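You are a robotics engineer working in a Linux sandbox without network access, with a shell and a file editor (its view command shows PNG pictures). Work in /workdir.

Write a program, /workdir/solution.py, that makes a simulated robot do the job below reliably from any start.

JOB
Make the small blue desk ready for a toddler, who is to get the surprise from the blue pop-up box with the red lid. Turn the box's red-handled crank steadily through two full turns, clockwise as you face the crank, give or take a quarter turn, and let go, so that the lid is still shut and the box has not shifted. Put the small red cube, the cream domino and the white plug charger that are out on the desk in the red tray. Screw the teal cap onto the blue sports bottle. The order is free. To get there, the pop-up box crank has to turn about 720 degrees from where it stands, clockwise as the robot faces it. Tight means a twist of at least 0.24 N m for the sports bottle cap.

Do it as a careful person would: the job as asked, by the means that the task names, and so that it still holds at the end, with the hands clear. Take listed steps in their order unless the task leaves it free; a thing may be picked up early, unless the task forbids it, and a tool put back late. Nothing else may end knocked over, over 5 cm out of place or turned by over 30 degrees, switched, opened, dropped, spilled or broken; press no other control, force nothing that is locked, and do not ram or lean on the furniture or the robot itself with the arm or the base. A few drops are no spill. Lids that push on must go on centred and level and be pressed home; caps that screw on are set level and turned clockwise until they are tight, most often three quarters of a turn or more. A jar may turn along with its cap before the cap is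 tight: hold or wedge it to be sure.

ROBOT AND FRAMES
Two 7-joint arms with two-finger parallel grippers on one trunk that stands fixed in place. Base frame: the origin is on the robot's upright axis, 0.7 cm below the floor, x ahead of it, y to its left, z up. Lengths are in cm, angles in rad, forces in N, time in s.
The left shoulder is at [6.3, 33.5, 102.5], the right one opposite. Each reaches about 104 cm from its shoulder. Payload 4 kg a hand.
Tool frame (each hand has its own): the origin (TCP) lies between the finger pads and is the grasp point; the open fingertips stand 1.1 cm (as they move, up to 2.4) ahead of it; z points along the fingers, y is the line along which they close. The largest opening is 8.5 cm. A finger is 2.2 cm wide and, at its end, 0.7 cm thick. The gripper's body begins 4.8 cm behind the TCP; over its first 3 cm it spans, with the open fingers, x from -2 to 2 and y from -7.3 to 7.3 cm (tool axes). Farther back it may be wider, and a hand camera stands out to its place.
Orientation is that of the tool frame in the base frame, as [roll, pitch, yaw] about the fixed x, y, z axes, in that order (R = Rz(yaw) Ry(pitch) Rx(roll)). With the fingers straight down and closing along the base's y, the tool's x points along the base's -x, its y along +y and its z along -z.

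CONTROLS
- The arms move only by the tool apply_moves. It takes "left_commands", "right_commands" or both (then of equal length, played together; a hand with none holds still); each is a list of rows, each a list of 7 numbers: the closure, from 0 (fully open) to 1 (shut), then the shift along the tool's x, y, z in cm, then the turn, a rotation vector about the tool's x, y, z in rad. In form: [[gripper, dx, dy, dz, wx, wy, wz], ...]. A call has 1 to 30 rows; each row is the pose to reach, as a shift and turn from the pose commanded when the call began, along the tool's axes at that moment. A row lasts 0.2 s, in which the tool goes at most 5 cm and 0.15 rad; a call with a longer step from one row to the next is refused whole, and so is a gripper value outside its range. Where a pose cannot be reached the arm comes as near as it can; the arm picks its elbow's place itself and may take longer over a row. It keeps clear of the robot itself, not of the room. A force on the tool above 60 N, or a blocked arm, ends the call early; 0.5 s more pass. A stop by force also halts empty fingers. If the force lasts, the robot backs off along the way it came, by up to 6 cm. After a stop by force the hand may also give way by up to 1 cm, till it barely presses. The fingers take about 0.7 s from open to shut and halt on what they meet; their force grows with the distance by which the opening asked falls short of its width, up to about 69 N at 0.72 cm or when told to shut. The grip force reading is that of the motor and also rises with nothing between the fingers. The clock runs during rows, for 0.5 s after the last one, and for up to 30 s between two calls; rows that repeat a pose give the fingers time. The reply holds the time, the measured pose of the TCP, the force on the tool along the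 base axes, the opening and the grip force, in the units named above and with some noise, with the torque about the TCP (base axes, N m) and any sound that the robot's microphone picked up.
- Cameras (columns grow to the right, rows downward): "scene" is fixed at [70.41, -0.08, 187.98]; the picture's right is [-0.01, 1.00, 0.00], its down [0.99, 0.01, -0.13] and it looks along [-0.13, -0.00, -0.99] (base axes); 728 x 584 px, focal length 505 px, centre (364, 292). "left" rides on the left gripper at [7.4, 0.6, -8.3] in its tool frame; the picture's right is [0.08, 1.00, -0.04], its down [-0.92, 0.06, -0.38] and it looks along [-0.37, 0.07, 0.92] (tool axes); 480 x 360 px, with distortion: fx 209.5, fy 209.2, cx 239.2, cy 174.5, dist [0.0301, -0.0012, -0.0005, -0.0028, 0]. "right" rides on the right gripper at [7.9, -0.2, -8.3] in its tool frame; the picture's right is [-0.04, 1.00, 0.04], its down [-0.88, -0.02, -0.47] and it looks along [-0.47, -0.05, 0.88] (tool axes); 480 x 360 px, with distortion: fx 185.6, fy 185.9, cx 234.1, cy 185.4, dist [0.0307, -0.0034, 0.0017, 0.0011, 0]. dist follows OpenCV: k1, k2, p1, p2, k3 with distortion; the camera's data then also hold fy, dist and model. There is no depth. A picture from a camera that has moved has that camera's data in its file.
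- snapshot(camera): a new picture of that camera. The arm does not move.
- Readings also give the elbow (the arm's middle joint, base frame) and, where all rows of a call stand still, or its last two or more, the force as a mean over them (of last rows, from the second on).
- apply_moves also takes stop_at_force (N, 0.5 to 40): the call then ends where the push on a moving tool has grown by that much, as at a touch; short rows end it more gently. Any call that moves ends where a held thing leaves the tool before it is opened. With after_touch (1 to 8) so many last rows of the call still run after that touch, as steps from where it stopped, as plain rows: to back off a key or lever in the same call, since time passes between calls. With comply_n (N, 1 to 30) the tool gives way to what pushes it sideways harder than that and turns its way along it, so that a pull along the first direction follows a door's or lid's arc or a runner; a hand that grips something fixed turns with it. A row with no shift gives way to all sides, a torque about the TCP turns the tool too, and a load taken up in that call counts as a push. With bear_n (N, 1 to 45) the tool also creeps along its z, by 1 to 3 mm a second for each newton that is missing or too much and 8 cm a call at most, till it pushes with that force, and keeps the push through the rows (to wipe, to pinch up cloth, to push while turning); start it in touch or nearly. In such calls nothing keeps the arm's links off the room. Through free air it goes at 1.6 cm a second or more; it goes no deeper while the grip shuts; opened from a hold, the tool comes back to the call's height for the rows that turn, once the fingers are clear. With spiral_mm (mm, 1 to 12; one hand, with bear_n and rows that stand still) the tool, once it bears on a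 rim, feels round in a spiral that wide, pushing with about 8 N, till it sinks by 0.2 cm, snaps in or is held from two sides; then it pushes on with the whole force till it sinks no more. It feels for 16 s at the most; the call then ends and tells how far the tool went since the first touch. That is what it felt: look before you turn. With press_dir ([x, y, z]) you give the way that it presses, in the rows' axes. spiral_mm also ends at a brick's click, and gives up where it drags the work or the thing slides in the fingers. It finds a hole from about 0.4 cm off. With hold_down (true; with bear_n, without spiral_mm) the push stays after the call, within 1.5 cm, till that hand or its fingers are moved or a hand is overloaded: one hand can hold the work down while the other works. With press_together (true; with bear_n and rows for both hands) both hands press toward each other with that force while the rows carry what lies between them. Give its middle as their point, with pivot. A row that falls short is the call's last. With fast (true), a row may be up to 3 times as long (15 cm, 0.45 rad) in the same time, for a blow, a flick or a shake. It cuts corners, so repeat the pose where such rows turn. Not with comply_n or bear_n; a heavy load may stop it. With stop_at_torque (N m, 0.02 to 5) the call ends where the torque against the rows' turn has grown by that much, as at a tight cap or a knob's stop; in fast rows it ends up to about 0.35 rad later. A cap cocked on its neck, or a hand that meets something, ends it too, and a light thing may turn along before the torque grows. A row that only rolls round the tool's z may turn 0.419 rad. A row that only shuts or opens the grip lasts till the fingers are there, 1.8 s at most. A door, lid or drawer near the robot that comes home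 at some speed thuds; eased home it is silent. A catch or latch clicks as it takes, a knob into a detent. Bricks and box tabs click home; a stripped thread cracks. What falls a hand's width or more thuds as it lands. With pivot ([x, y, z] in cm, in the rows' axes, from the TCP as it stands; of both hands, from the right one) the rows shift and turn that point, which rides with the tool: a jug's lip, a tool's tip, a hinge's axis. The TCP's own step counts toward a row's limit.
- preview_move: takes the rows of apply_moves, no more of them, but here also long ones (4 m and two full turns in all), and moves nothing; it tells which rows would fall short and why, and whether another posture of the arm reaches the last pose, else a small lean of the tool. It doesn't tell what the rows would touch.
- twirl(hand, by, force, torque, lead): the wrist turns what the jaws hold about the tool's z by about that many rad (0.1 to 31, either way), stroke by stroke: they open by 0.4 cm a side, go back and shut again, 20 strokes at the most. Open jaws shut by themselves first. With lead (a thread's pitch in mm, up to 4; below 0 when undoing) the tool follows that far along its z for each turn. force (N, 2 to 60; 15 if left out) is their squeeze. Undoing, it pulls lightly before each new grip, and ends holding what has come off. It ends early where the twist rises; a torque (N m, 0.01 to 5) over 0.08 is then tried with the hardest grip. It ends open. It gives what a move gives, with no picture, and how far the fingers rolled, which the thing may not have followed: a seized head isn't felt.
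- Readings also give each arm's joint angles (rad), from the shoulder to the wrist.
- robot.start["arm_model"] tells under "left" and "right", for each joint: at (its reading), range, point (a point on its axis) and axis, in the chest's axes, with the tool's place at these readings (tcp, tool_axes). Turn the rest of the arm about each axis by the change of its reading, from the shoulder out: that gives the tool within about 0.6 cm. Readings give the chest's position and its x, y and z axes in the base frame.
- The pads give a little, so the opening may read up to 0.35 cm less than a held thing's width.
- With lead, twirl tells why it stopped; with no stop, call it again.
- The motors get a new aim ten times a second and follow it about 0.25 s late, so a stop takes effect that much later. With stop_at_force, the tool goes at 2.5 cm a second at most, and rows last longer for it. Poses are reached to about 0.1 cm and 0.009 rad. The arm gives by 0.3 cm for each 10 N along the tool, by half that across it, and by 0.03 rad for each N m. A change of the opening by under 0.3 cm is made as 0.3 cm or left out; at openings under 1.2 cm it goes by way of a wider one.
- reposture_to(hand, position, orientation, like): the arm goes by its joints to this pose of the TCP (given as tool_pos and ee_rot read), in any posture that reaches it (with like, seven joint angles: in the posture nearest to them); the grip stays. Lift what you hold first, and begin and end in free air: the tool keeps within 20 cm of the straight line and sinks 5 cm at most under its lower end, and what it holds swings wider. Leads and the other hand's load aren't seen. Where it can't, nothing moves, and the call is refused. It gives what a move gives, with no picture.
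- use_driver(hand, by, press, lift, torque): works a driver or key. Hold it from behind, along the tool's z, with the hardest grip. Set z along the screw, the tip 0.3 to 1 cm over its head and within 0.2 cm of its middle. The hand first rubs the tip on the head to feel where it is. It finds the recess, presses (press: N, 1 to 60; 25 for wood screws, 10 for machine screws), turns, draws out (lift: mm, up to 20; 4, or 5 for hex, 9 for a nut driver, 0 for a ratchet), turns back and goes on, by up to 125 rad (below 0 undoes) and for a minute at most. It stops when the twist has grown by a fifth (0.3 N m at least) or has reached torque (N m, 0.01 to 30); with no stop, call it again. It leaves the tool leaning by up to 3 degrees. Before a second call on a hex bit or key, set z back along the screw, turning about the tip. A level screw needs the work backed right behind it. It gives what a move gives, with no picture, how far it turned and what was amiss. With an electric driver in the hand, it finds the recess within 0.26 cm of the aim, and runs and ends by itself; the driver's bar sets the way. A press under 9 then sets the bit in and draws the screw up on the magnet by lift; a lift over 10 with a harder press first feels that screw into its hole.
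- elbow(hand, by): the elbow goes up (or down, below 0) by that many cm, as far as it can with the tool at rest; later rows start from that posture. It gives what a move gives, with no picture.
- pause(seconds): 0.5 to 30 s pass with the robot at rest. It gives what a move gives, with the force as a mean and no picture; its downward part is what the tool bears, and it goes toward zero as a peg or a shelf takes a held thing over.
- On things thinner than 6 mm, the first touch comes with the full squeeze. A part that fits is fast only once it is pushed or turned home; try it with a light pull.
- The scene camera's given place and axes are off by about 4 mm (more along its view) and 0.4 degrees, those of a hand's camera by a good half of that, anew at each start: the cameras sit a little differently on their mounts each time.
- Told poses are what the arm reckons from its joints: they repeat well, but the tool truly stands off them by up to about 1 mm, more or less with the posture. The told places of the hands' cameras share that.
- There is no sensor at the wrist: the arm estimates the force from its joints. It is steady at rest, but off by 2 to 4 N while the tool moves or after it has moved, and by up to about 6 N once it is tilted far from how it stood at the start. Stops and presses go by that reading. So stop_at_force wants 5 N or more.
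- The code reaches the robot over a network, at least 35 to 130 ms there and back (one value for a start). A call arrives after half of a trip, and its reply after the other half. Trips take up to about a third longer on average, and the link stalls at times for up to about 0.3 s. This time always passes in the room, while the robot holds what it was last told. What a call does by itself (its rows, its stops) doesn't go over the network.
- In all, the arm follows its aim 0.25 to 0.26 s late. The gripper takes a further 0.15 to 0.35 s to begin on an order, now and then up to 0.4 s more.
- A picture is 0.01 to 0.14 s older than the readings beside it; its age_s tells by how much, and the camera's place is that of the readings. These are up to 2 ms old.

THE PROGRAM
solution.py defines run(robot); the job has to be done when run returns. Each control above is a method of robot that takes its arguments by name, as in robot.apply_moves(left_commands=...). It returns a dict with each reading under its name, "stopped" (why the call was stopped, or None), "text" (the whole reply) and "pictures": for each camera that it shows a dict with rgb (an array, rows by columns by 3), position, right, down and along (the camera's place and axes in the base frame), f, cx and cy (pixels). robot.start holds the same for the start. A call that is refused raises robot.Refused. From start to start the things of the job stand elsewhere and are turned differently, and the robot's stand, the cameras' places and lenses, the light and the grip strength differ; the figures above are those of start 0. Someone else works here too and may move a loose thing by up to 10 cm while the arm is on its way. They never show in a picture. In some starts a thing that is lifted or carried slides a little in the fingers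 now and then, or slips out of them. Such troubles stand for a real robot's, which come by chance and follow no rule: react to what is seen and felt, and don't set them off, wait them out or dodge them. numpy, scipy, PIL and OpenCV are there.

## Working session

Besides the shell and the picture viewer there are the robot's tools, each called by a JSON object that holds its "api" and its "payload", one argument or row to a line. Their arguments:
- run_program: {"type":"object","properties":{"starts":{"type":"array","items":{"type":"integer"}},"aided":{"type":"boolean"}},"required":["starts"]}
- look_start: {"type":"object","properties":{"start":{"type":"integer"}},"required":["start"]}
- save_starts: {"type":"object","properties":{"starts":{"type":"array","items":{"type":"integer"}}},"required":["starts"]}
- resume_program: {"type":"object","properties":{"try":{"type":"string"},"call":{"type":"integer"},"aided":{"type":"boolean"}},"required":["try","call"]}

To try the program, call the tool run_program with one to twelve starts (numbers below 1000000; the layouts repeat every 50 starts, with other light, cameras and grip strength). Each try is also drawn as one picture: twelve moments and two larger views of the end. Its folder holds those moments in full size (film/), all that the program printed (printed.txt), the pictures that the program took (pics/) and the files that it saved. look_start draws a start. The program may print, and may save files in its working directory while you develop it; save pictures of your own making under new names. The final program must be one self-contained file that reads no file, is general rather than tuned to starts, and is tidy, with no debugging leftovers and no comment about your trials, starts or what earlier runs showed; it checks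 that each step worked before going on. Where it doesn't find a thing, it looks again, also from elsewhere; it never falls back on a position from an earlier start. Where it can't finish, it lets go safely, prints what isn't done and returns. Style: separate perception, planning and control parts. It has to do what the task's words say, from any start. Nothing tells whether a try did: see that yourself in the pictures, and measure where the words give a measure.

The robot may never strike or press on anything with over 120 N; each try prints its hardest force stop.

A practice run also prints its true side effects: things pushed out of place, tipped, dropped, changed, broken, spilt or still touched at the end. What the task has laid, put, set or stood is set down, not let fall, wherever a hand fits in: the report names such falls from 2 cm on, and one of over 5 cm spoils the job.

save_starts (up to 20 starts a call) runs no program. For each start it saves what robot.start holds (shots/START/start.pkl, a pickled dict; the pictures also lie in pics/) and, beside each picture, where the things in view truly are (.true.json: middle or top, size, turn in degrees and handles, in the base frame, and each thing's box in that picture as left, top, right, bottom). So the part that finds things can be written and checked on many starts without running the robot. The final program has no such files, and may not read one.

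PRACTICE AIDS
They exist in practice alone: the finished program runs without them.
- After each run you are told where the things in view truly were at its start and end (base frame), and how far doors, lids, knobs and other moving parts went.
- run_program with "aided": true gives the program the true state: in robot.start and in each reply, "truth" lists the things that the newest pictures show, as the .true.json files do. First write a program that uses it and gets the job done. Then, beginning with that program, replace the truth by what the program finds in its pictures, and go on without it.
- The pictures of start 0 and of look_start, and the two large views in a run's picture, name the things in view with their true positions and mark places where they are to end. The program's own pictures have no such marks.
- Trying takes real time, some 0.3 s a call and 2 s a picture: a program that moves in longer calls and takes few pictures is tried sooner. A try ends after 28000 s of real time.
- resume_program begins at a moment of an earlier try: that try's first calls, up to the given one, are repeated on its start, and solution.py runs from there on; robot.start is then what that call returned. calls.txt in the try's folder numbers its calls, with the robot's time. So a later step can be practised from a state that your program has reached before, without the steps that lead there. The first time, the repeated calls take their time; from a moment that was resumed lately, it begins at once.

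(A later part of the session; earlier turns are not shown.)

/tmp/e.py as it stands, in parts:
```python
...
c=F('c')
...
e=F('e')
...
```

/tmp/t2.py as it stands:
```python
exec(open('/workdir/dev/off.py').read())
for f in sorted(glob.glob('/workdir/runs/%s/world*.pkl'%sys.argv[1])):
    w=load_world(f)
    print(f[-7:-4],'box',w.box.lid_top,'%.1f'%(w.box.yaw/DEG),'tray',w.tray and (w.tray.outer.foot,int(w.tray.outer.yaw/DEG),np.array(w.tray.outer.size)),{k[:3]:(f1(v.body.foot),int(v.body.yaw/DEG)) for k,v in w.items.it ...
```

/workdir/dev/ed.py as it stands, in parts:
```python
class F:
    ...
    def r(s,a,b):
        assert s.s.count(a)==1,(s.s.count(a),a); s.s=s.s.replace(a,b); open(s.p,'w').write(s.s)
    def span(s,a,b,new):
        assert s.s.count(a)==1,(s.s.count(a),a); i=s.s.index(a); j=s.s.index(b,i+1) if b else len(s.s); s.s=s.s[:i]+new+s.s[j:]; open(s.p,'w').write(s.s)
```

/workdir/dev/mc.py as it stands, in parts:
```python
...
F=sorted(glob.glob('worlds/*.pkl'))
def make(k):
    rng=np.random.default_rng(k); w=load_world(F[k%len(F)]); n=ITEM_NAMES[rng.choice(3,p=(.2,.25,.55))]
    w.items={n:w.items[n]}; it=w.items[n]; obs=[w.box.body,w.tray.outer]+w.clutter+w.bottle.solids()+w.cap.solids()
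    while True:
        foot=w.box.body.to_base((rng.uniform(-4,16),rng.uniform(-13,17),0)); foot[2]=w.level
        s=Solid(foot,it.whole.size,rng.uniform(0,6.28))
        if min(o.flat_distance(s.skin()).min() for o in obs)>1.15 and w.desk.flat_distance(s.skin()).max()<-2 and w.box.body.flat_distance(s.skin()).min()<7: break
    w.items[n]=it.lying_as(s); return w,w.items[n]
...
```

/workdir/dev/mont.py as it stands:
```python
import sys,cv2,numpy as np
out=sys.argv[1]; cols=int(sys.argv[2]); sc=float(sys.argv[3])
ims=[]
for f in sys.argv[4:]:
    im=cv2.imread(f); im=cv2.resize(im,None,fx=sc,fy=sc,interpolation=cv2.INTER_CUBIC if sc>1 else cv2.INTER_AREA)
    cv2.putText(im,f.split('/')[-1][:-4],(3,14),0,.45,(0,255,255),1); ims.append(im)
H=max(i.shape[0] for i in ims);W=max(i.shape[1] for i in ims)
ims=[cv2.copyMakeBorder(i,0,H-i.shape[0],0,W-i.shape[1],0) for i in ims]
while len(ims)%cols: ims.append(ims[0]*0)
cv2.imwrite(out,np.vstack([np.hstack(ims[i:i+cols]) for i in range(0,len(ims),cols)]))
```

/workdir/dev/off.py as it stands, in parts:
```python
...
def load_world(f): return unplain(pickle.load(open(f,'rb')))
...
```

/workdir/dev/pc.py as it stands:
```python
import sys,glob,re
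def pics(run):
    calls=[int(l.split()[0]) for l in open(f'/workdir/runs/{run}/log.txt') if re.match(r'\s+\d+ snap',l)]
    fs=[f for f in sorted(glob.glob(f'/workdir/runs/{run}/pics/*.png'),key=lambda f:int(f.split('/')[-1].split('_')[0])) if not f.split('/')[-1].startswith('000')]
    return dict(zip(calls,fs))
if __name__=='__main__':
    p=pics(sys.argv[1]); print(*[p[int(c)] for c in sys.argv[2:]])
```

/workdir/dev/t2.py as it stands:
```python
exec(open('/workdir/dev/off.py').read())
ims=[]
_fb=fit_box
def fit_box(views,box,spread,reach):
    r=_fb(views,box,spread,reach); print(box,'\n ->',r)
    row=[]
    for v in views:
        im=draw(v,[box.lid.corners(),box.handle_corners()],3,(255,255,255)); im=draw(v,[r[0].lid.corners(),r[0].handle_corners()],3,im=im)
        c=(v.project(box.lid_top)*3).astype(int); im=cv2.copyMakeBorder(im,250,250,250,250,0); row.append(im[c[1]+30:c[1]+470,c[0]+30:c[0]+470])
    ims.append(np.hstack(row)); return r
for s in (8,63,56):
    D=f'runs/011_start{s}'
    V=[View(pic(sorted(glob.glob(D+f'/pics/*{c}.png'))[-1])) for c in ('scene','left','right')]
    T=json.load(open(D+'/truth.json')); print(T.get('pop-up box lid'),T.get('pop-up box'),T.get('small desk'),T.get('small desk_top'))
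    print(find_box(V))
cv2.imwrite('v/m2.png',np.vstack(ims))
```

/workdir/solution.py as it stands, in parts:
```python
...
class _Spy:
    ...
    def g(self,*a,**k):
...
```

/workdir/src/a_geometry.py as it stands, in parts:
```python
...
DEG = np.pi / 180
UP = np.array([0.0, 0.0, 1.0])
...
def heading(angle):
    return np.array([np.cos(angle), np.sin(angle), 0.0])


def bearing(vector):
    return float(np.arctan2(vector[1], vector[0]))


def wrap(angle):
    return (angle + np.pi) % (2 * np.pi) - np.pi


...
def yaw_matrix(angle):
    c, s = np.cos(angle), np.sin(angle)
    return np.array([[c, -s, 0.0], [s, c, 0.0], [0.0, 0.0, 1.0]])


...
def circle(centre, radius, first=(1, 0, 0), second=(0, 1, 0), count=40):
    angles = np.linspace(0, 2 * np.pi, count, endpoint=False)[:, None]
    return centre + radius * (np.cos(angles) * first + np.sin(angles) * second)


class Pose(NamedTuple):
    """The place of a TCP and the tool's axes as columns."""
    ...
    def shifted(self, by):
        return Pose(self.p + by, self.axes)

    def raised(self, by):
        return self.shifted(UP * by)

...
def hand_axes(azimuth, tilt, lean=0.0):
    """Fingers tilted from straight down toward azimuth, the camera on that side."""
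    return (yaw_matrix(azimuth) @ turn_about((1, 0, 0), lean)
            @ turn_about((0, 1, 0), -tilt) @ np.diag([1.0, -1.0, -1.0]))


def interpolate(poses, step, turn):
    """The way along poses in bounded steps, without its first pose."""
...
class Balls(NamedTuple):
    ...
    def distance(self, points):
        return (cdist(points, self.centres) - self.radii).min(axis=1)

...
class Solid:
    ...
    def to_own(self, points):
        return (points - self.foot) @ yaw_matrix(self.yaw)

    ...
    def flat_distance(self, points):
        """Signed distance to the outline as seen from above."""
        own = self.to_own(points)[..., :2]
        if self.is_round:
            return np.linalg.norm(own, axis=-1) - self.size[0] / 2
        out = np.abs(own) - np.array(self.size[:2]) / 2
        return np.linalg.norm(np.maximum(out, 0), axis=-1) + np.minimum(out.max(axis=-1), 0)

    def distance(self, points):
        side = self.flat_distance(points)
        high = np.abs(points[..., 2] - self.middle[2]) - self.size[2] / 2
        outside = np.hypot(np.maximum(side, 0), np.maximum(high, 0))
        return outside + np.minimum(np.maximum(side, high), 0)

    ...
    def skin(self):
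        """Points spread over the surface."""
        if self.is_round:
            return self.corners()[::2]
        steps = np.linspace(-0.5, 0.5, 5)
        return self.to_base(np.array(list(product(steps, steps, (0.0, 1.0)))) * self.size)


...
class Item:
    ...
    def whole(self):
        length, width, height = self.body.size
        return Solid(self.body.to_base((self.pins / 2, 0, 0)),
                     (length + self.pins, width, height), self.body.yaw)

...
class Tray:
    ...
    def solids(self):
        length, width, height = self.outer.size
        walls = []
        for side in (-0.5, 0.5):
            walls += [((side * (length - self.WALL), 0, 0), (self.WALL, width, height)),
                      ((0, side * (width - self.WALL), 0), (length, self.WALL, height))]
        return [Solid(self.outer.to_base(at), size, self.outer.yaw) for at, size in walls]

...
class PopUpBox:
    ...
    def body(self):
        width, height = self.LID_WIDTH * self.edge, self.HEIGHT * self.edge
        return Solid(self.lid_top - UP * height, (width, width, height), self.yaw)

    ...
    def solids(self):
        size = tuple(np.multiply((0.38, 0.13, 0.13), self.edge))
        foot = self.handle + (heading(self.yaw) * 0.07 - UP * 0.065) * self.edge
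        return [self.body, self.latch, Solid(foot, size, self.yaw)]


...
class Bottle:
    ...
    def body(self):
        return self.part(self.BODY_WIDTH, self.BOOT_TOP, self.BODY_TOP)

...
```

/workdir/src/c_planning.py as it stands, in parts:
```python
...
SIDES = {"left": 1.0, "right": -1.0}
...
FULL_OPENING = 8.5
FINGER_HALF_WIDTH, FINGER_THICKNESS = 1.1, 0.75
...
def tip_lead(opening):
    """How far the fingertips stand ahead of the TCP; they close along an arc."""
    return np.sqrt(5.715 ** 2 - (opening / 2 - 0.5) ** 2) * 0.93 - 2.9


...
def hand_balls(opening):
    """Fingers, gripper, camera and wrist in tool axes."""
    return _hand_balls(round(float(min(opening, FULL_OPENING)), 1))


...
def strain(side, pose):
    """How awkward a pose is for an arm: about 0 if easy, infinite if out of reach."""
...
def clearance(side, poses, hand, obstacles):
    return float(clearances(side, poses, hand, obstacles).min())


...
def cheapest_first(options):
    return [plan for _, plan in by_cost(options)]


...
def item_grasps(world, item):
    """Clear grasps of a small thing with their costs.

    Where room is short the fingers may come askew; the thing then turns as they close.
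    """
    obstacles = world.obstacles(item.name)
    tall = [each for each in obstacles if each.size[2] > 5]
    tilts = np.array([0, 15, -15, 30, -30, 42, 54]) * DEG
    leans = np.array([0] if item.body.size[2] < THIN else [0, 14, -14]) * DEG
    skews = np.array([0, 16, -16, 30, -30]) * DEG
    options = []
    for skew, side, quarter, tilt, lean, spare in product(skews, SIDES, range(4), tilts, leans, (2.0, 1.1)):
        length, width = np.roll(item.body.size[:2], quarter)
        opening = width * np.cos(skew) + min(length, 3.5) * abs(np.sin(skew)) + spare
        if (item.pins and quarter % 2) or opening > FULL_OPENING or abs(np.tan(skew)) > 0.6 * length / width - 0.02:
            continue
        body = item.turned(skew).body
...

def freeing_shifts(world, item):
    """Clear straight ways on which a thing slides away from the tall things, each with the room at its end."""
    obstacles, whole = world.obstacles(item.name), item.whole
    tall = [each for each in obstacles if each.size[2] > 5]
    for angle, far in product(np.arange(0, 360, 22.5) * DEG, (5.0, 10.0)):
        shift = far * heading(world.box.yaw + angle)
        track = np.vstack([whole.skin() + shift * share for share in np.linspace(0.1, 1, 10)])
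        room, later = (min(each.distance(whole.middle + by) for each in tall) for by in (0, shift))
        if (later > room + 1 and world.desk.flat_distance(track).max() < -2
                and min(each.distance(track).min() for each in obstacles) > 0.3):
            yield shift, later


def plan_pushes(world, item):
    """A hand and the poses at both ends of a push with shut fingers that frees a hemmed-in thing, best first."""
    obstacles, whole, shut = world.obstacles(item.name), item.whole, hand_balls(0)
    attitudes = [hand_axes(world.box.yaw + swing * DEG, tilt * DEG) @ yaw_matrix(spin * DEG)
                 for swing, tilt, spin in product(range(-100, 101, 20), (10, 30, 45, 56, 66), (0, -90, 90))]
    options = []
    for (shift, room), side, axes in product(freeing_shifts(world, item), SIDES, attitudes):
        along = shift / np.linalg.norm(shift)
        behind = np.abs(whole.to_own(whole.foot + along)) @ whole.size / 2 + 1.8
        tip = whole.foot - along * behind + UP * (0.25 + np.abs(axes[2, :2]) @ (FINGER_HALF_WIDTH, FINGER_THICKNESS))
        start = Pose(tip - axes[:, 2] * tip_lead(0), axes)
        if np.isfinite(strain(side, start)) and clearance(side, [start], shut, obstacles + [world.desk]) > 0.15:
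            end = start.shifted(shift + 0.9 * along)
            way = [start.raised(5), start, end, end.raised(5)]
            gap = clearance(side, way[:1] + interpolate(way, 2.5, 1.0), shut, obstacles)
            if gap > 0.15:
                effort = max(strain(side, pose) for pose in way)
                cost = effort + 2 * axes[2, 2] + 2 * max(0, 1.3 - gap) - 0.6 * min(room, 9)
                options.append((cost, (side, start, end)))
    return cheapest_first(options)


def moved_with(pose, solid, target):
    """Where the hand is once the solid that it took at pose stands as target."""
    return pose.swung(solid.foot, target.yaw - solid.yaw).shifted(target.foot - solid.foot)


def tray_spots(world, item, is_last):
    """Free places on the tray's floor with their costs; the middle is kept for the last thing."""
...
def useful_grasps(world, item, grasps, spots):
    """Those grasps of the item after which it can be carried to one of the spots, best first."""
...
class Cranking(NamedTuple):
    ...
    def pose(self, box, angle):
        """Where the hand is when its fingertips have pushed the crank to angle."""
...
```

```bash
cd /workdir && python3 dev/mont.py v/m1.png 3 1.1 $(python3 dev/pc.py 027_start114 68 77 91) ; python3 dev/pc.py 027_start114 61; grep -nE "attempt|_pick " runs/027_start114/log.txt | cut -c1-140; python3 /tmp/t2.py 027_start114 | head -30
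```

```text
/workdir/runs/027_start114/pics/077_scene.png
16:    13 R move<settle<_pick t 37.2 [67.47, -3.68, 72.63] F [-2.0, 0.8, -1.0] Tz -0.08 0.07 w 4.25 0.0  
24:# 19 _pick 0.1s domino right az -3 tilt 0 w 2.11 of 4.2
35:# 28 attempt 1.8s putting the domino in the tray
50:    43 R move<settle<_pick t 84.6 [66.78, 3.36, 74.39] F [-1.2, 0.1, -1.0] Tz -0.1 0.1 w 5.23 0.1  
51:    44 R feel<_pick t 86.8 [67.68, 3.64, 70.8] F [-0.2, 1.3, -0.6] Tz -0.15 0.1 w 5.23 0.1  
53:# 45 _pick 0.1s charger right az 6 tilt 14 w 3.17 of 5.3
63:# 53 attempt 2.7s putting the charger in the tray
71:!! 60 attempt there is no way for the hands to do it
88:!! 78 attempt the fingers met something beside the cube
102:!! 92 attempt the fingers met something beside the cube
208:!! 193 attempt the cap's thread didn't catch
346:# 325 attempt 2.2s screwing the cap onto the bottle
390:# 361 attempt 0.6s putting the bottle back
424:# 391 attempt 0.9s turning the crank twice (it has turned 721 degrees)
442:    410 R move<settle<_pick t 740.0 [62.6, -14.42, 75.51] F [-0.4, -0.3, 0.2] Tz 0.17 0.06 w 4.03 0.1  
443:    411 R move<settle<_pick t 740.7 [62.76, -14.47, 75.6] F [0.2, 0.8, 1.2] Tz 0.31 0.05 w 4.03 0.0  
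444:    412 R feel<_pick t 743.2 [61.58, -15.54, 71.33] F [0.4, -0.2, 0.9] Tz 0.16 0.06 w 4.03 0.0  
446:# 413 _pick 0.0s cube right az 0 tilt 20 w 2.76 of 4.0
456:# 421 attempt 3.2s putting the cube in the tray
005 box [ 57.43 -27.32  80.41] -5.9 tray (array([ 55.04, -10.45,  67.94]), 91, array([16.63,  9.15,  2.28])) {'cha': ('68.4 3.3 67.9', 185), 'dom': ('67.5 -3.9 67.9', 355), 'cub': ('62.2 -16.8 67.9', 195)}
035 box [ 57.4  -27.34  80.39] -5.9 tray (array([ 55.08, -10.42,  67.67]), 91, array([16.65,  9.17,  2.3 ])) {'cha': ('68.5 3.3 67.7', 185), 'dom': ('54.7 -6.2 68.1', 181), 'cub': ('62.2 -16.9 67.7', 16)}
060 box [ 57.39 -27.3   80.43] -5.9 tray (array([ 55.1 , -10.47,  67.67]), 91, array([16.65,  9.16,  2.3 ])) {'cha': ('55.8 -11.7 68.1', 182), 'dom': ('54.7 -6.2 68.1', 181), 'cub': ('62.1 -17.0 67.7', 181)}
063 box [ 57.4  -27.3   80.43] -5.9 tray (array([ 55.12, -10.45,  67.67]), 91, array([16.65,  9.16,  2.3 ])) {'cha': ('55.8 -11.7 68.1', 181), 'dom': ('54.7 -6.2 68.1', 1), 'cub': ('62.2 -16.8 67.7', 16)}
086 box [ 57.4  -27.34  80.44] -5.9 tray (array([ 55.11, -10.44,  67.67]), 91, array([16.65,  9.17,  2.3 ])) {'cha': ('55.7 -11.7 68.1', 182), 'dom': ('54.7 -6.2 68.1', 1), 'cub': ('62.1 -16.8 67.7', 173)}
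100 box [ 57.4  -27.35  80.42] -5.9 tray (array([ 55.11, -10.47,  67.67]), 91, array([16.66,  9.16,  2.3 ])) {'cha': ('55.8 -11.7 68.1', 181), 'dom': ('54.7 -6.2 68.1', 1), 'cub': ('62.1 -16.5 67.7', 92)}
201 box [ 57.41 -27.34  80.44] -5.9 tray (array([ 55.07, -10.41,  67.67]), 91, array([16.65,  9.15,  2.3 ])) {'cha': ('55.8 -11.7 68.1', 181), 'dom': ('54.7 -6.2 68.1', 1), 'cub': ('62.0 -16.4 67.7', 173)}
331 box [ 57.41 -27.33  80.44] -5.9 tray (array([ 54.36, -10.42,  67.67]), 91, array([16.62,  9.83,  2.35])) {'cha': ('55.8 -11.7 68.1', 182), 'dom': ('54.7 -6.2 68.1', 181), 'cub': ('62.1 -16.4 67.7', 179)}
364 box [ 57.39 -27.33  80.45] -5.9 tray (array([ 54.34, -10.44,  67.67]), 91, array([16.63,  9.83,  2.34])) {'cha': ('55.8 -11.7 68.1', 181), 'dom': ('54.7 -6.2 68.1', 361), 'cub': ('62.0 -16.3 67.7', 174)}
402 box [ 57.56 -27.28  80.42] -6.3 tray (array([ 55.07, -10.41,  67.67]), 91, array([16.66,  9.17,  2.3 ])) {'cha': ('55.7 -11.7 68.1', 181), 'dom': ('54.7 -6.2 68.1', 1), 'cub': ('62.0 -16.3 67.7', 90)}
428 box [ 57.56 -27.25  80.44] -6.3 tray (array([ 54.3 , -10.41,  67.67]), 91, array([16.62,  9.84,  2.35])) {'cha': ('55.7 -11.5 68.1', 179), 'dom': ('54.7 -6.2 68.1', 181), 'cub': ('54.7 -15.0 68.1', 0)}
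```

View /workdir/v/m1.png

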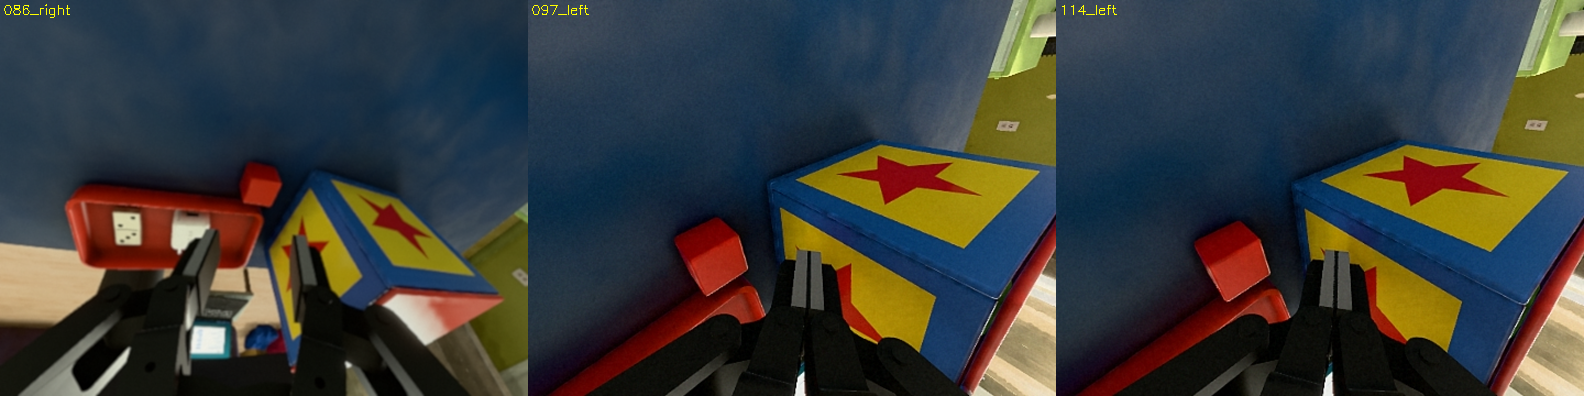

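```bash
cd /workdir && cat dev/off.py | head -80; cat dev/mc.py; grep -n "corrcoef" src/b_perception.py
```

```text
import sys,json,glob,time,os
exec('\n'.join(open('/workdir/src/'+f).read() for f in sorted(os.listdir('/workdir/src')) if f.endswith('.py')))
np.set_printoptions(precision=2,suppress=True,linewidth=200)
def pic(f):
    c=json.load(open(f[:-3]+'json')); c['rgb']=cv2.imread(f)[...,::-1]; return c
def tcap(t):
    y=t['yaw']*DEG
    return Cap(at_height(np.array(t['centre'])-heading(y)*(t['size'][0]-t['size'][1])/2,t['foot_top_z'][0]),t['size'][1],y)
NAMES={'cube':'cube block','domino':'domino','charger':'plug charger'}
def f1(*a): return ' '.join('%.1f'%x for x in np.hstack(a))
def errors(w,T):
    o=[]
    L=T.get('pop-up box lid'); C=T.get('pop-up box crank')
    o.append('lev '+f1(w.level-T['domino tray']['foot_top_z'][0]))
    if L: o.append('lid '+f1(w.box.lid_top-L['centre']))
    if C: o.append('hdl '+f1(w.box.handle-C['handles'][0],(w.box.yaw-bearing(C['axis']))/DEG))
    t=T.get('sports bottle')
    if t: o.append('bot '+(f1(w.bottle.mouth-at_height(t['centre'],t['foot_top_z'][1])) if w.bottle else 'NONE'))
    t=T.get('sports bottle cap')
    if t: o.append('cap '+(f1((w.cap.foot-tcap(t).foot)[:2])+' %d'%(wrap(w.cap.yaw-tcap(t).yaw)/DEG) if w.cap else 'NONE'))
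    t=T['domino tray']
    o.append('tray '+(f1((w.tray.outer.foot-t['centre'])[:2],w.tray.outer.size[0]-t['size'][0],wrap(2*(w.tray.outer.yaw-t['yaw']*DEG))/2/DEG) if w.tray else 'NONE'))
    for n,k in (('cube',4),('domino',2),('charger',1)):
        t=T.get(NAMES[n]); i=w.items.get(n)
        if t: o.append(n[:3]+' '+(f1((i.whole.foot-t['centre'])[:2],i.whole.size[2]-t['size'][2])+' %d'%(wrap(k*(i.body.yaw-t['yaw']*DEG))/k/DEG) if i else 'NONE'))
    return '|'.join(o)
def draw(v,parts,sc=1,col=(0,255,255),im=None):
    if im is None: im=cv2.resize(v.rgb[...,::-1].astype(np.uint8),None,fx=sc,fy=sc,interpolation=cv2.INTER_CUBIC)
    for P in parts:
        h=cv2.convexHull((((v.project(P)+.5)*sc-.5)*8).astype(np.int32)); cv2.polylines(im,[h],True,col,1,cv2.LINE_AA,3)
    return im
import pickle
def unplain(x):
    if isinstance(x,tuple) and len(x)==3 and isinstance(x[0],str) and x[0]=='@': return globals()[x[1]](**{k:unplain(v) for k,v in x[2].items()})
    if isinstance(x,dict): return {k:unplain(v) for k,v in x.items()}
    if isinstance(x,list): return [unplain(v) for v in x]
    return x
def load_world(f): return unplain(pickle.load(open(f,'rb')))
def crop(v,parts,c,sc,half=150,mask=None):
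    im=None if mask is None else cv2.resize(np.dstack([np.clip(v.shade(mask)*200,0,255)]*2+[v.mask(mask)*255]).astype(np.uint8),None,fx=sc,fy=sc)
    im=draw(v,parts,sc,im=im); p=(v.project(c)*sc).astype(int); im=cv2.copyMakeBorder(im,900,900,900,900,0); p=np.clip(p,-600,np.array(im.shape[1::-1])-1200)+900
    return im[p[1]-half:p[1]+half,p[0]-half:p[0]+half]
def grid_of(ims,n):
    ims=ims+[ims[0]*0]*(-len(ims)%n); return np.vstack([np.hstack(ims[i:i+n]) for i in range(0,len(ims),n)])
exec(open('/workdir/dev/off.py').read())
from multiprocessing import Pool
F=sorted(glob.glob('worlds/*.pkl'))
def make(k):
    rng=np.random.default_rng(k); w=load_world(F[k%len(F)]); n=ITEM_NAMES[rng.choice(3,p=(.2,.25,.55))]
    w.items={n:w.items[n]}; it=w.items[n]; obs=[w.box.body,w.tray.outer]+w.clutter+w.bottle.solids()+w.cap.solids()
    while True:
        foot=w.box.body.to_base((rng.uniform(-4,16),rng.uniform(-13,17),0)); foot[2]=w.level
        s=Solid(foot,it.whole.size,rng.uniform(0,6.28))
        if min(o.flat_distance(s.skin()).min() for o in obs)>1.15 and w.desk.flat_distance(s.skin()).max()<-2 and w.box.body.flat_distance(s.skin()).min()<7: break
    w.items[n]=it.lying_as(s); return w,w.items[n]
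def one(k):
    w,it=make(k); t=time.time(); G=item_grasps(w,it); g=useful_grasps(w,it,G,tray_spots(w,it,True)); how='tray'
    if not g: how='desk' if useful_grasps(w,it,G,desk_spots(w,it)) else 'NONE'
    if how=='NONE' and 'plan_pushes' in globals(): how='push' if plan_pushes(w,it) else 'NONE'
    return k,how,it.name,w.box.body.to_own(it.body.foot)[:2].round(1),round(w.box.body.flat_distance(it.whole.skin()).min(),1),round(w.tray.outer.flat_distance(it.whole.skin()).min(),1),round(wrap(it.body.yaw-w.box.yaw)/DEG),round(time.time()-t,1)
if __name__=='__main__':
    R=Pool(2).map(one,range(int(sys.argv[1])))
    import collections; print(collections.Counter((r[1],r[2]) for r in R),max(r[-1] for r in R))
    for r in [r for r in R if r[1]=='NONE'][:25]: print(*r)
663:    return np.corrcoef(*details)[0, 1] < 0.25
```

```bash
cd /workdir && cat > /tmp/a1.py <<'E'
exec(open('/workdir/dev/off.py').read())
for n in (60,63,86,100,402):
    w=load_world(f'runs/027_start114/world{n:03d}.pkl'); it=w.items['cube']
    G=item_grasps(w,it); U=useful_grasps(w,it,G,tray_spots(w,it,True)); P=plan_pushes(w,it)
    print(n,it.body.foot,round(it.body.yaw/DEG)%90,len(G),[(round(c,1),g.side,round(g.pose.azimuth/DEG),round(g.pose.tilt/DEG),round(g.skew/DEG)) for c,g in G[:4]],len(U),len(P))
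    for s,a,b in P[:3]: print('   ',s,a.p,b.p-a.p,round(a.azimuth/DEG),round(a.tilt/DEG),a.axes[:,2],'gap to item',clearance(s,interpolate([a.raised(5),a],.5,1),hand_balls(0),[it.whole]).__round__(2))
print(w.tray.outer, w.box.body, w.box.latch)
E
python3 /tmp/a1.py
```

```text
60 [ 62.14 -17.03  67.67] 2 0 [] 0 0
63 [ 62.16 -16.84  67.67] 16 2 [(np.float64(7.6), 'right', 16, 20, 0), (np.float64(10.8), 'right', 76, 20, -30)] 2 0
86 [ 62.06 -16.79  67.67] 84 0 [] 0 17
    left [ 62.19 -18.41  70.14] [0.61 5.87 0.  ] -16 45 [-0.19 -0.68 -0.71] gap to item -1.03
    left [ 62.19 -18.41  70.14] [ 1.12 10.84  0.  ] -16 45 [-0.19 -0.68 -0.71] gap to item -1.03
    left [ 62.19 -18.41  70.14] [0.61 5.87 0.  ] 164 45 [-0.19 -0.68 -0.71] gap to item -1.03
100 [ 62.06 -16.45  67.67] 2 2 [(np.float64(6.8), 'right', 2, 20, 0), (np.float64(7.3), 'right', 2, 20, 0)] 2 17
    left [ 62.17 -18.24  70.14] [0.61 5.87 0.  ] -16 45 [-0.19 -0.68 -0.71] gap to item -0.99
    left [ 62.17 -18.24  70.14] [ 1.12 10.84  0.  ] -16 45 [-0.19 -0.68 -0.71] gap to item -0.99
    left [ 62.17 -18.24  70.14] [0.61 5.87 0.  ] 164 45 [-0.19 -0.68 -0.71] gap to item -0.99
402 [ 62.02 -16.33  67.67] 1 2 [(np.float64(6.9), 'right', 1, 20, 0), (np.float64(7.4), 'right', 1, 20, 0)] 2 17
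    left [ 62.12 -18.1   70.14] [0.65 5.86 0.  ] -16 45 [-0.2  -0.68 -0.71] gap to item -1.0
    left [ 62.12 -18.1   70.14] [ 1.2  10.83  0.  ] -16 45 [-0.2  -0.68 -0.71] gap to item -1.0
    left [ 62.12 -18.1   70.14] [0.65 5.86 0.  ] 164 45 [-0.2  -0.68 -0.71] gap to item -1.0
Solid(foot=array([ 55.07, -10.41,  67.67]), size=(np.float64(16.661814673296856), np.float64(9.173616258758965), np.float64(2.298801174929859)), yaw=np.float64(1.6035245950420904), is_round=False) Solid(foot=array([ 57.56, -27.28,  67.97]), size=(np.float64(12.328882959648379), np.float64(12.328882959648379), np.float64(12.448580852460498)), yaw=np.float64(-0.1106422283171396), is_round=False) Solid(foot=array([ 58.32, -20.5 ,  79.82]), size=(np.float64(2.753051534678764), np.float64(1.6757704993696827), np.float64(0.7181873568727211)), yaw=np.float64(-0.1106422283171396), is_round=False)
```

```bash
cd /workdir && cp -r src /tmp/src_027 && cat > /tmp/a2.py <<'E'
exec(open('/workdir/dev/off.py').read())
for f in sorted(glob.glob('worlds/*.pkl')):
    w=load_world(f); o=[]
    for n,it in w.items.items():
        g=w.box.body.flat_distance(it.whole.skin()).min(); t=w.tray.outer.flat_distance(it.whole.skin()).min()
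        b=min(s.flat_distance(it.whole.skin()).min() for s in w.bottle.solids())
        if min(g,b)<7: o.append(f'{n} box {g:.1f} at {w.box.body.to_own(it.body.foot)[:2]} tray {t:.1f} bottle {b:.1f}')
    print(f,o)
E
python3 /tmp/a2.py; time python3 dev/mc.py 120
```

```text
worlds/00.pkl ['cube box 1.6 at [9.04 9.89] tray 8.7 bottle 25.1']
worlds/01.pkl []
worlds/02.pkl ['charger box 4.9 at [ 4.96 13.72] tray 4.2 bottle 37.1']
worlds/03.pkl ['domino box 6.3 at [-3.09 14.99] tray 2.2 bottle 43.2', 'cube box 3.2 at [ 1.88 11.16] tray 5.3 bottle 37.4']
worlds/04.pkl []
worlds/05.pkl ['cube box 5.1 at [ 2.85 13.29] tray 3.3 bottle 32.1']
worlds/06.pkl ['cube box 6.1 at [14.01  5.62] tray 12.6 bottle 25.5']
worlds/07.pkl []
worlds/08.pkl []
worlds/10.pkl []
worlds/13.pkl ['cube box 4.2 at [12.94 -9.87] tray 31.4 bottle 8.2', 'domino box 2.2 at [-0.52 11.96] tray 9.1 bottle 28.0']
worlds/14.pkl ['cube box 3.2 at [ 3.43 10.92] tray 0.7 bottle 32.1']
worlds/15.pkl ['cube box 1.7 at [  5.6  -10.84] tray 22.0 bottle 5.8']
worlds/16.pkl ['charger box 1.3 at [ 0.55 11.46] tray 1.7 bottle 17.8']
worlds/18.pkl []
Counter({('tray', 'cube'): 68, ('tray', 'charger'): 24, ('tray', 'domino'): 13, ('NONE', 'cube'): 5, ('push', 'charger'): 4, ('push', 'cube'): 2, ('push', 'domino'): 2, ('NONE', 'domino'): 1, ('NONE', 'charger'): 1}) 6.0
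11 NONE domino [9.4 2.4] 1.2 8.0 -61 2.2
15 NONE cube [12.3 -2.7] 3.1 22.0 16 3.1
22 NONE charger [12.6  4.5] 2.4 9.3 -143 1.9
42 NONE cube [12.5  0.3] 3.4 13.5 79 1.8
47 NONE cube [11.1  1. ] 1.7 20.0 42 3.1
52 NONE cube [13.9  1.2] 5.5 13.2 46 1.7
72 NONE cube [11.4  2.6] 2.4 11.2 -79 2.2
real	2m29.505s
user	4m49.467s
sys	0m0.108s
```

```bash
cd /workdir && cat dev/ed.py; python3 - <<'E'
exec(open('/workdir/dev/ed.py').read()); e=F('c')
e.span('def freeing_shifts(world, item):','def moved_with(', '''def freeing_shifts(world, item):
    """Clear straight ways on which a thing slides away from the tall things, each with the room at its end."""
    obstacles, whole = world.obstacles(item.name), item.whole
    tall = [each for each in obstacles if each.size[2] > 5]

    def room(shift):
        return np.min([each.distance(circle(whole.middle + shift, 7)) for each in tall], axis=0).mean()

    for angle, far in product(np.arange(0, 360, 22.5) * DEG, (3.0, 6.0, 10.0)):
        shift = far * heading(world.box.yaw + angle)
        track = np.vstack([whole.skin() + shift * share for share in np.linspace(0.1, 1, 10)])
        if (room(shift) > room(0) + 0.4 and world.desk.flat_distance(track).max() < -2
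                and min(each.distance(track).min() for each in obstacles) > 0.3):
            yield shift, room(shift)


def plan_pushes(world, item):
    """A hand and the poses at both ends of a push with shut fingers that frees a hemmed-in thing, best first."""
    obstacles, whole, shut = world.obstacles(item.name), item.whole, hand_balls(0)
    attitudes = [hand_axes(world.box.yaw + swing * DEG, tilt * DEG) @ yaw_matrix(spin * DEG)
                 for swing, tilt, spin in product(range(-105, 106, 15), (0, 15, 30, 45, 56, 66), (0, -90, 90))]
    options = []
    for (shift, room), side, axes in product(freeing_shifts(world, item), SIDES, attitudes):
        along = shift / np.linalg.norm(shift)
        behind = np.abs(whole.to_own(whole.foot + along)) @ whole.size / 2 + 1.8
        tip = whole.foot - along * behind + UP * (0.25 + np.abs(axes[2, :2]) @ (FINGER_HALF_WIDTH, FINGER_THICKNESS))
        start = Pose(tip - axes[:, 2] * tip_lead(0), axes)
        end = start.shifted(shift + 0.9 * along)
        way = [start.raised(5), start, end, end.raised(5)]
        effort = max(strain(side, pose) for pose in way) if np.isfinite(strain(side, start)) else np.inf
        if np.isfinite(effort) and clearance(side, [start], shut, obstacles + [world.desk, whole]) > 0.15:
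            gap = clearance(side, way[:1] + interpolate(way, 2.5, 1.0), shut, obstacles)
            if gap > 0.15:
                cost = effort + 2 * axes[2, 2] + 2 * max(0, 1.3 - gap) - 0.8 * min(room, 8)
                options.append((cost, (side, start, end)))
    return cheapest_first(options)


''')
e.r("tilts = np.array([0, 15, -15, 30, -30, 42, 54]) * DEG","tilts = np.array([0, -7, 15, -15, 30, -30, 42, 54]) * DEG")
e.r("[0, 14, -14]) * DEG","[0, 7, -7, 14, -14, 21, -21]) * DEG")
E
grep -n "def moved_with" -A3 src/c_planning.py; time python3 /tmp/a1.py; time python3 dev/mc.py 120
```

```text
class F:
    def __init__(s,k):
        import glob; s.p=glob.glob('/workdir/src/'+k+'_*.py')[0] if len(k)==1 else k; s.s=open(s.p).read()
    def r(s,a,b):
        assert s.s.count(a)==1,(s.s.count(a),a); s.s=s.s.replace(a,b); open(s.p,'w').write(s.s)
    def span(s,a,b,new):
        assert s.s.count(a)==1,(s.s.count(a),a); i=s.s.index(a); j=s.s.index(b,i+1) if b else len(s.s); s.s=s.s[:i]+new+s.s[j:]; open(s.p,'w').write(s.s)
352:def moved_with(pose, solid, target):
353-    """Where the hand is once the solid that it took at pose stands as target."""
354-    return pose.swung(solid.foot, target.yaw - solid.yaw).shifted(target.foot - solid.foot)
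355-
60 [ 62.14 -17.03  67.67] 2 25 [(np.float64(8.0), 'left', -72, 36, 16), (np.float64(8.1), 'left', -88, 46, 0), (np.float64(8.3), 'left', -72, 46, 16), (np.float64(9.0), 'left', -72, 57, 16)] 3 0
63 [ 62.16 -16.84  67.67] 16 50 [(np.float64(6.3), 'right', 16, 21, 0), (np.float64(6.3), 'left', 16, 21, 0), (np.float64(6.9), 'right', 16, 21, 0), (np.float64(6.9), 'left', 16, 21, 0)] 3 0
86 [ 62.06 -16.79  67.67] 84 43 [(np.float64(8.3), 'left', -80, 46, 16), (np.float64(8.3), 'left', 10, 21, 16), (np.float64(8.3), 'right', 10, 21, 16), (np.float64(8.5), 'left', -80, 36, 16)] 3 0
100 [ 62.06 -16.45  67.67] 2 57 [(np.float64(6.3), 'right', 2, 16, 0), (np.float64(6.8), 'right', 2, 20, 0), (np.float64(7.1), 'right', 2, 21, 0), (np.float64(7.1), 'left', 2, 21, 0)] 3 0
402 [ 62.02 -16.33  67.67] 1 53 [(np.float64(6.9), 'right', 1, 20, 0), (np.float64(7.3), 'right', 1, 21, 0), (np.float64(7.3), 'left', 1, 21, 0), (np.float64(7.4), 'right', 1, 20, 0)] 3 0
Solid(foot=array([ 55.07, -10.41,  67.67]), size=(np.float64(16.661814673296856), np.float64(9.173616258758965), np.float64(2.298801174929859)), yaw=np.float64(1.6035245950420904), is_round=False) Solid(foot=array([ 57.56, -27.28,  67.97]), size=(np.float64(12.328882959648379), np.float64(12.328882959648379), np.float64(12.448580852460498)), yaw=np.float64(-0.1106422283171396), is_round=False) Solid(foot=array([ 58.32, -20.5 ,  79.82]), size=(np.float64(2.753051534678764), np.float64(1.6757704993696827), np.float64(0.7181873568727211)), yaw=np.float64(-0.1106422283171396), is_round=False)
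Counter({('tray', 'cube'): 70, ('tray', 'charger'): 25, ('tray', 'domino'): 13, ('push', 'charger'): 3, ('NONE', 'cube'): 3, ('push', 'cube'): 2, ('push', 'domino'): 2, ('NONE', 'domino'): 1, ('NONE', 'charger'): 1}) 9.8
11 NONE domino [9.4 2.4] 1.2 8.0 -61 6.8
22 NONE charger [12.6  4.5] 2.4 9.3 -143 5.5
42 NONE cube [12.5  0.3] 3.4 13.5 79 6.9
47 NONE cube [11.1  1. ] 1.7 20.0 42 9.4
72 NONE cube [11.4  2.6] 2.4 11.2 -79 7.2
real	0m53.111s
user	0m53.016s
sys	0m0.091s

real	4m45.291s
user	9m16.104s
sys	0m0.129s
```

```bash
cd /workdir && python3 - <<'E'
exec(open('/workdir/dev/ed.py').read()); e=F('c')
e.r('''    tip_height = (gap * np.cos(tilt) ** 2 + FINGER_HALF_WIDTH * abs(np.sin(tilt))
                  + opening / 2 * abs(np.sin(lean)))
''','''    tip_height = (gap * (1 - 1.5 * abs(lean)) * np.cos(tilt) ** 2 + FINGER_HALF_WIDTH * abs(np.sin(tilt))
                  + opening / 2 * abs(np.sin(lean)))
''')
e.r('''        if (item.pins and quarter % 2) or opening > FULL_OPENING or abs(np.tan(skew)) > 0.6 * length / width - 0.02:
            continue
''','''        jams = abs(np.tan(skew)) > 0.6 * length / width - 0.02
        misses = opening * abs(np.sin(lean)) > 0.62 * item.body.size[2]
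        if jams or misses or opening > FULL_OPENING or (item.pins and quarter % 2):
            continue
''')
E
cat > /tmp/a3.py <<'E'
src=open('/workdir/dev/mc.py').read().split("if __name__")[0]; exec(src)
for k in (11,22,42,47,72):
    w,it=make(k); print(k,it.name,it.body.foot,w.box.body.foot,w.box.body.size[0]/2,w.box.body.to_own(it.body.foot)[:2], 'bottle',w.box.body.to_own(w.bottle.foot)[:2],'router',[w.box.body.to_own(c.foot)[:2] for c in w.clutter[:1]])
    obstacles, whole, shut = w.obstacles(it.name), it.whole, hand_balls(0)
    att=[(s,t,p,hand_axes(w.box.yaw + s * DEG, t * DEG) @ yaw_matrix(p * DEG)) for s,t,p in product(range(-120, 121, 15), (0, 15, 30, 45, 56, 66,75), (0, -90, 90))]
    res=[]
    for shift,room in freeing_shifts(w,it):
        along=shift/np.linalg.norm(shift); behind = np.abs(whole.to_own(whole.foot + along)) @ whole.size / 2 + 1.8
        best=(-9,)
        for side,(s,t,p,axes) in product(SIDES,att):
            tip = whole.foot - along * behind + UP * (0.25 + np.abs(axes[2, :2]) @ (FINGER_HALF_WIDTH, FINGER_THICKNESS))
            start = Pose(tip - axes[:, 2] * tip_lead(0), axes); end=start.shifted(shift+.9*along)
            if np.isfinite(max(strain(side,start),strain(side,end))):
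                g=min(clearance(side,[start,end],shut,obstacles),clearance(side,[start],shut,[whole,w.desk])+.1)
                if g>best[0]: best=(round(g,2),side,s,t,p)
        res.append((best,round(wrap(bearing(shift)-w.box.yaw)/DEG),round(np.linalg.norm(shift))))
    print(sorted(res,key=lambda r:-r[0][0])[:4])
E
python3 /tmp/a3.py
```

```text
11 domino [ 66.71 -25.61  67.87] [ 57.13 -27.09  67.87] 6.154786842946607 [9.41 2.37] bottle [ 22.44 -21.5 ] router [array([21.11, 27.03])]
[((0.04, 'right', -105, 30, 0), -68, 10), ((-0.06, 'right', -90, 45, 90), -68, 3), ((-0.19, 'right', 120, 30, 90), 90, 3), ((-0.19, 'right', 120, 30, 90), 90, 6)]
22 charger [76.71 -9.75 67.75] [ 63.78 -13.26  67.75] 6.273007675732318 [12.63  4.47] bottle [14.88 -8.73] router [array([21.54, 27.46])]
[((0.44, 'left', -75, 45, -90), -45, 6), ((-0.21, 'left', -75, 45, -90), 113, 3), ((-0.21, 'left', -75, 45, -90), 113, 6), ((-0.21, 'left', -75, 45, -90), 113, 10)]
42 cube [ 74.87 -23.72  74.57] [ 62.44 -24.61  74.57] 7.070989740251019 [12.46  0.3 ] bottle [17.  -8.7] router [array([24.13, 30.7 ])]
[((-0.29, 'right', -90, 15, -90), 90, 3), ((-0.29, 'right', -90, 15, -90), 90, 6), ((-1.36, 'left', -75, 66, -90), -45, 3), ((-1.45, 'right', 75, 66, -90), 45, 3)]
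47 cube [ 69.53 -22.75  75.92] [ 58.42 -22.74  75.92] 6.918154429582957 [11.07  0.96] bottle [  9.02 -29.04] router [array([23.91, 30.44])]
[((0.45, 'right', 120, 30, 90), 90, 3), ((0.45, 'right', 120, 30, 90), 90, 6), ((0.45, 'right', 120, 30, 90), 90, 10), ((-0.31, 'right', 120, 30, 0), -90, 6)]
72 cube [ 73.75 -21.51  74.57] [ 62.44 -24.61  74.57] 7.070989740251019 [11.45  2.56] bottle [17.  -8.7] router [array([24.13, 30.7 ])]
[((-0.83, 'left', -75, 56, -90), -45, 6), ((-1.03, 'right', 90, 0, 90), 90, 3), ((-1.03, 'right', 90, 0, 90), 90, 6), ((-1.03, 'right', 90, 0, 90), 90, 10)]
```

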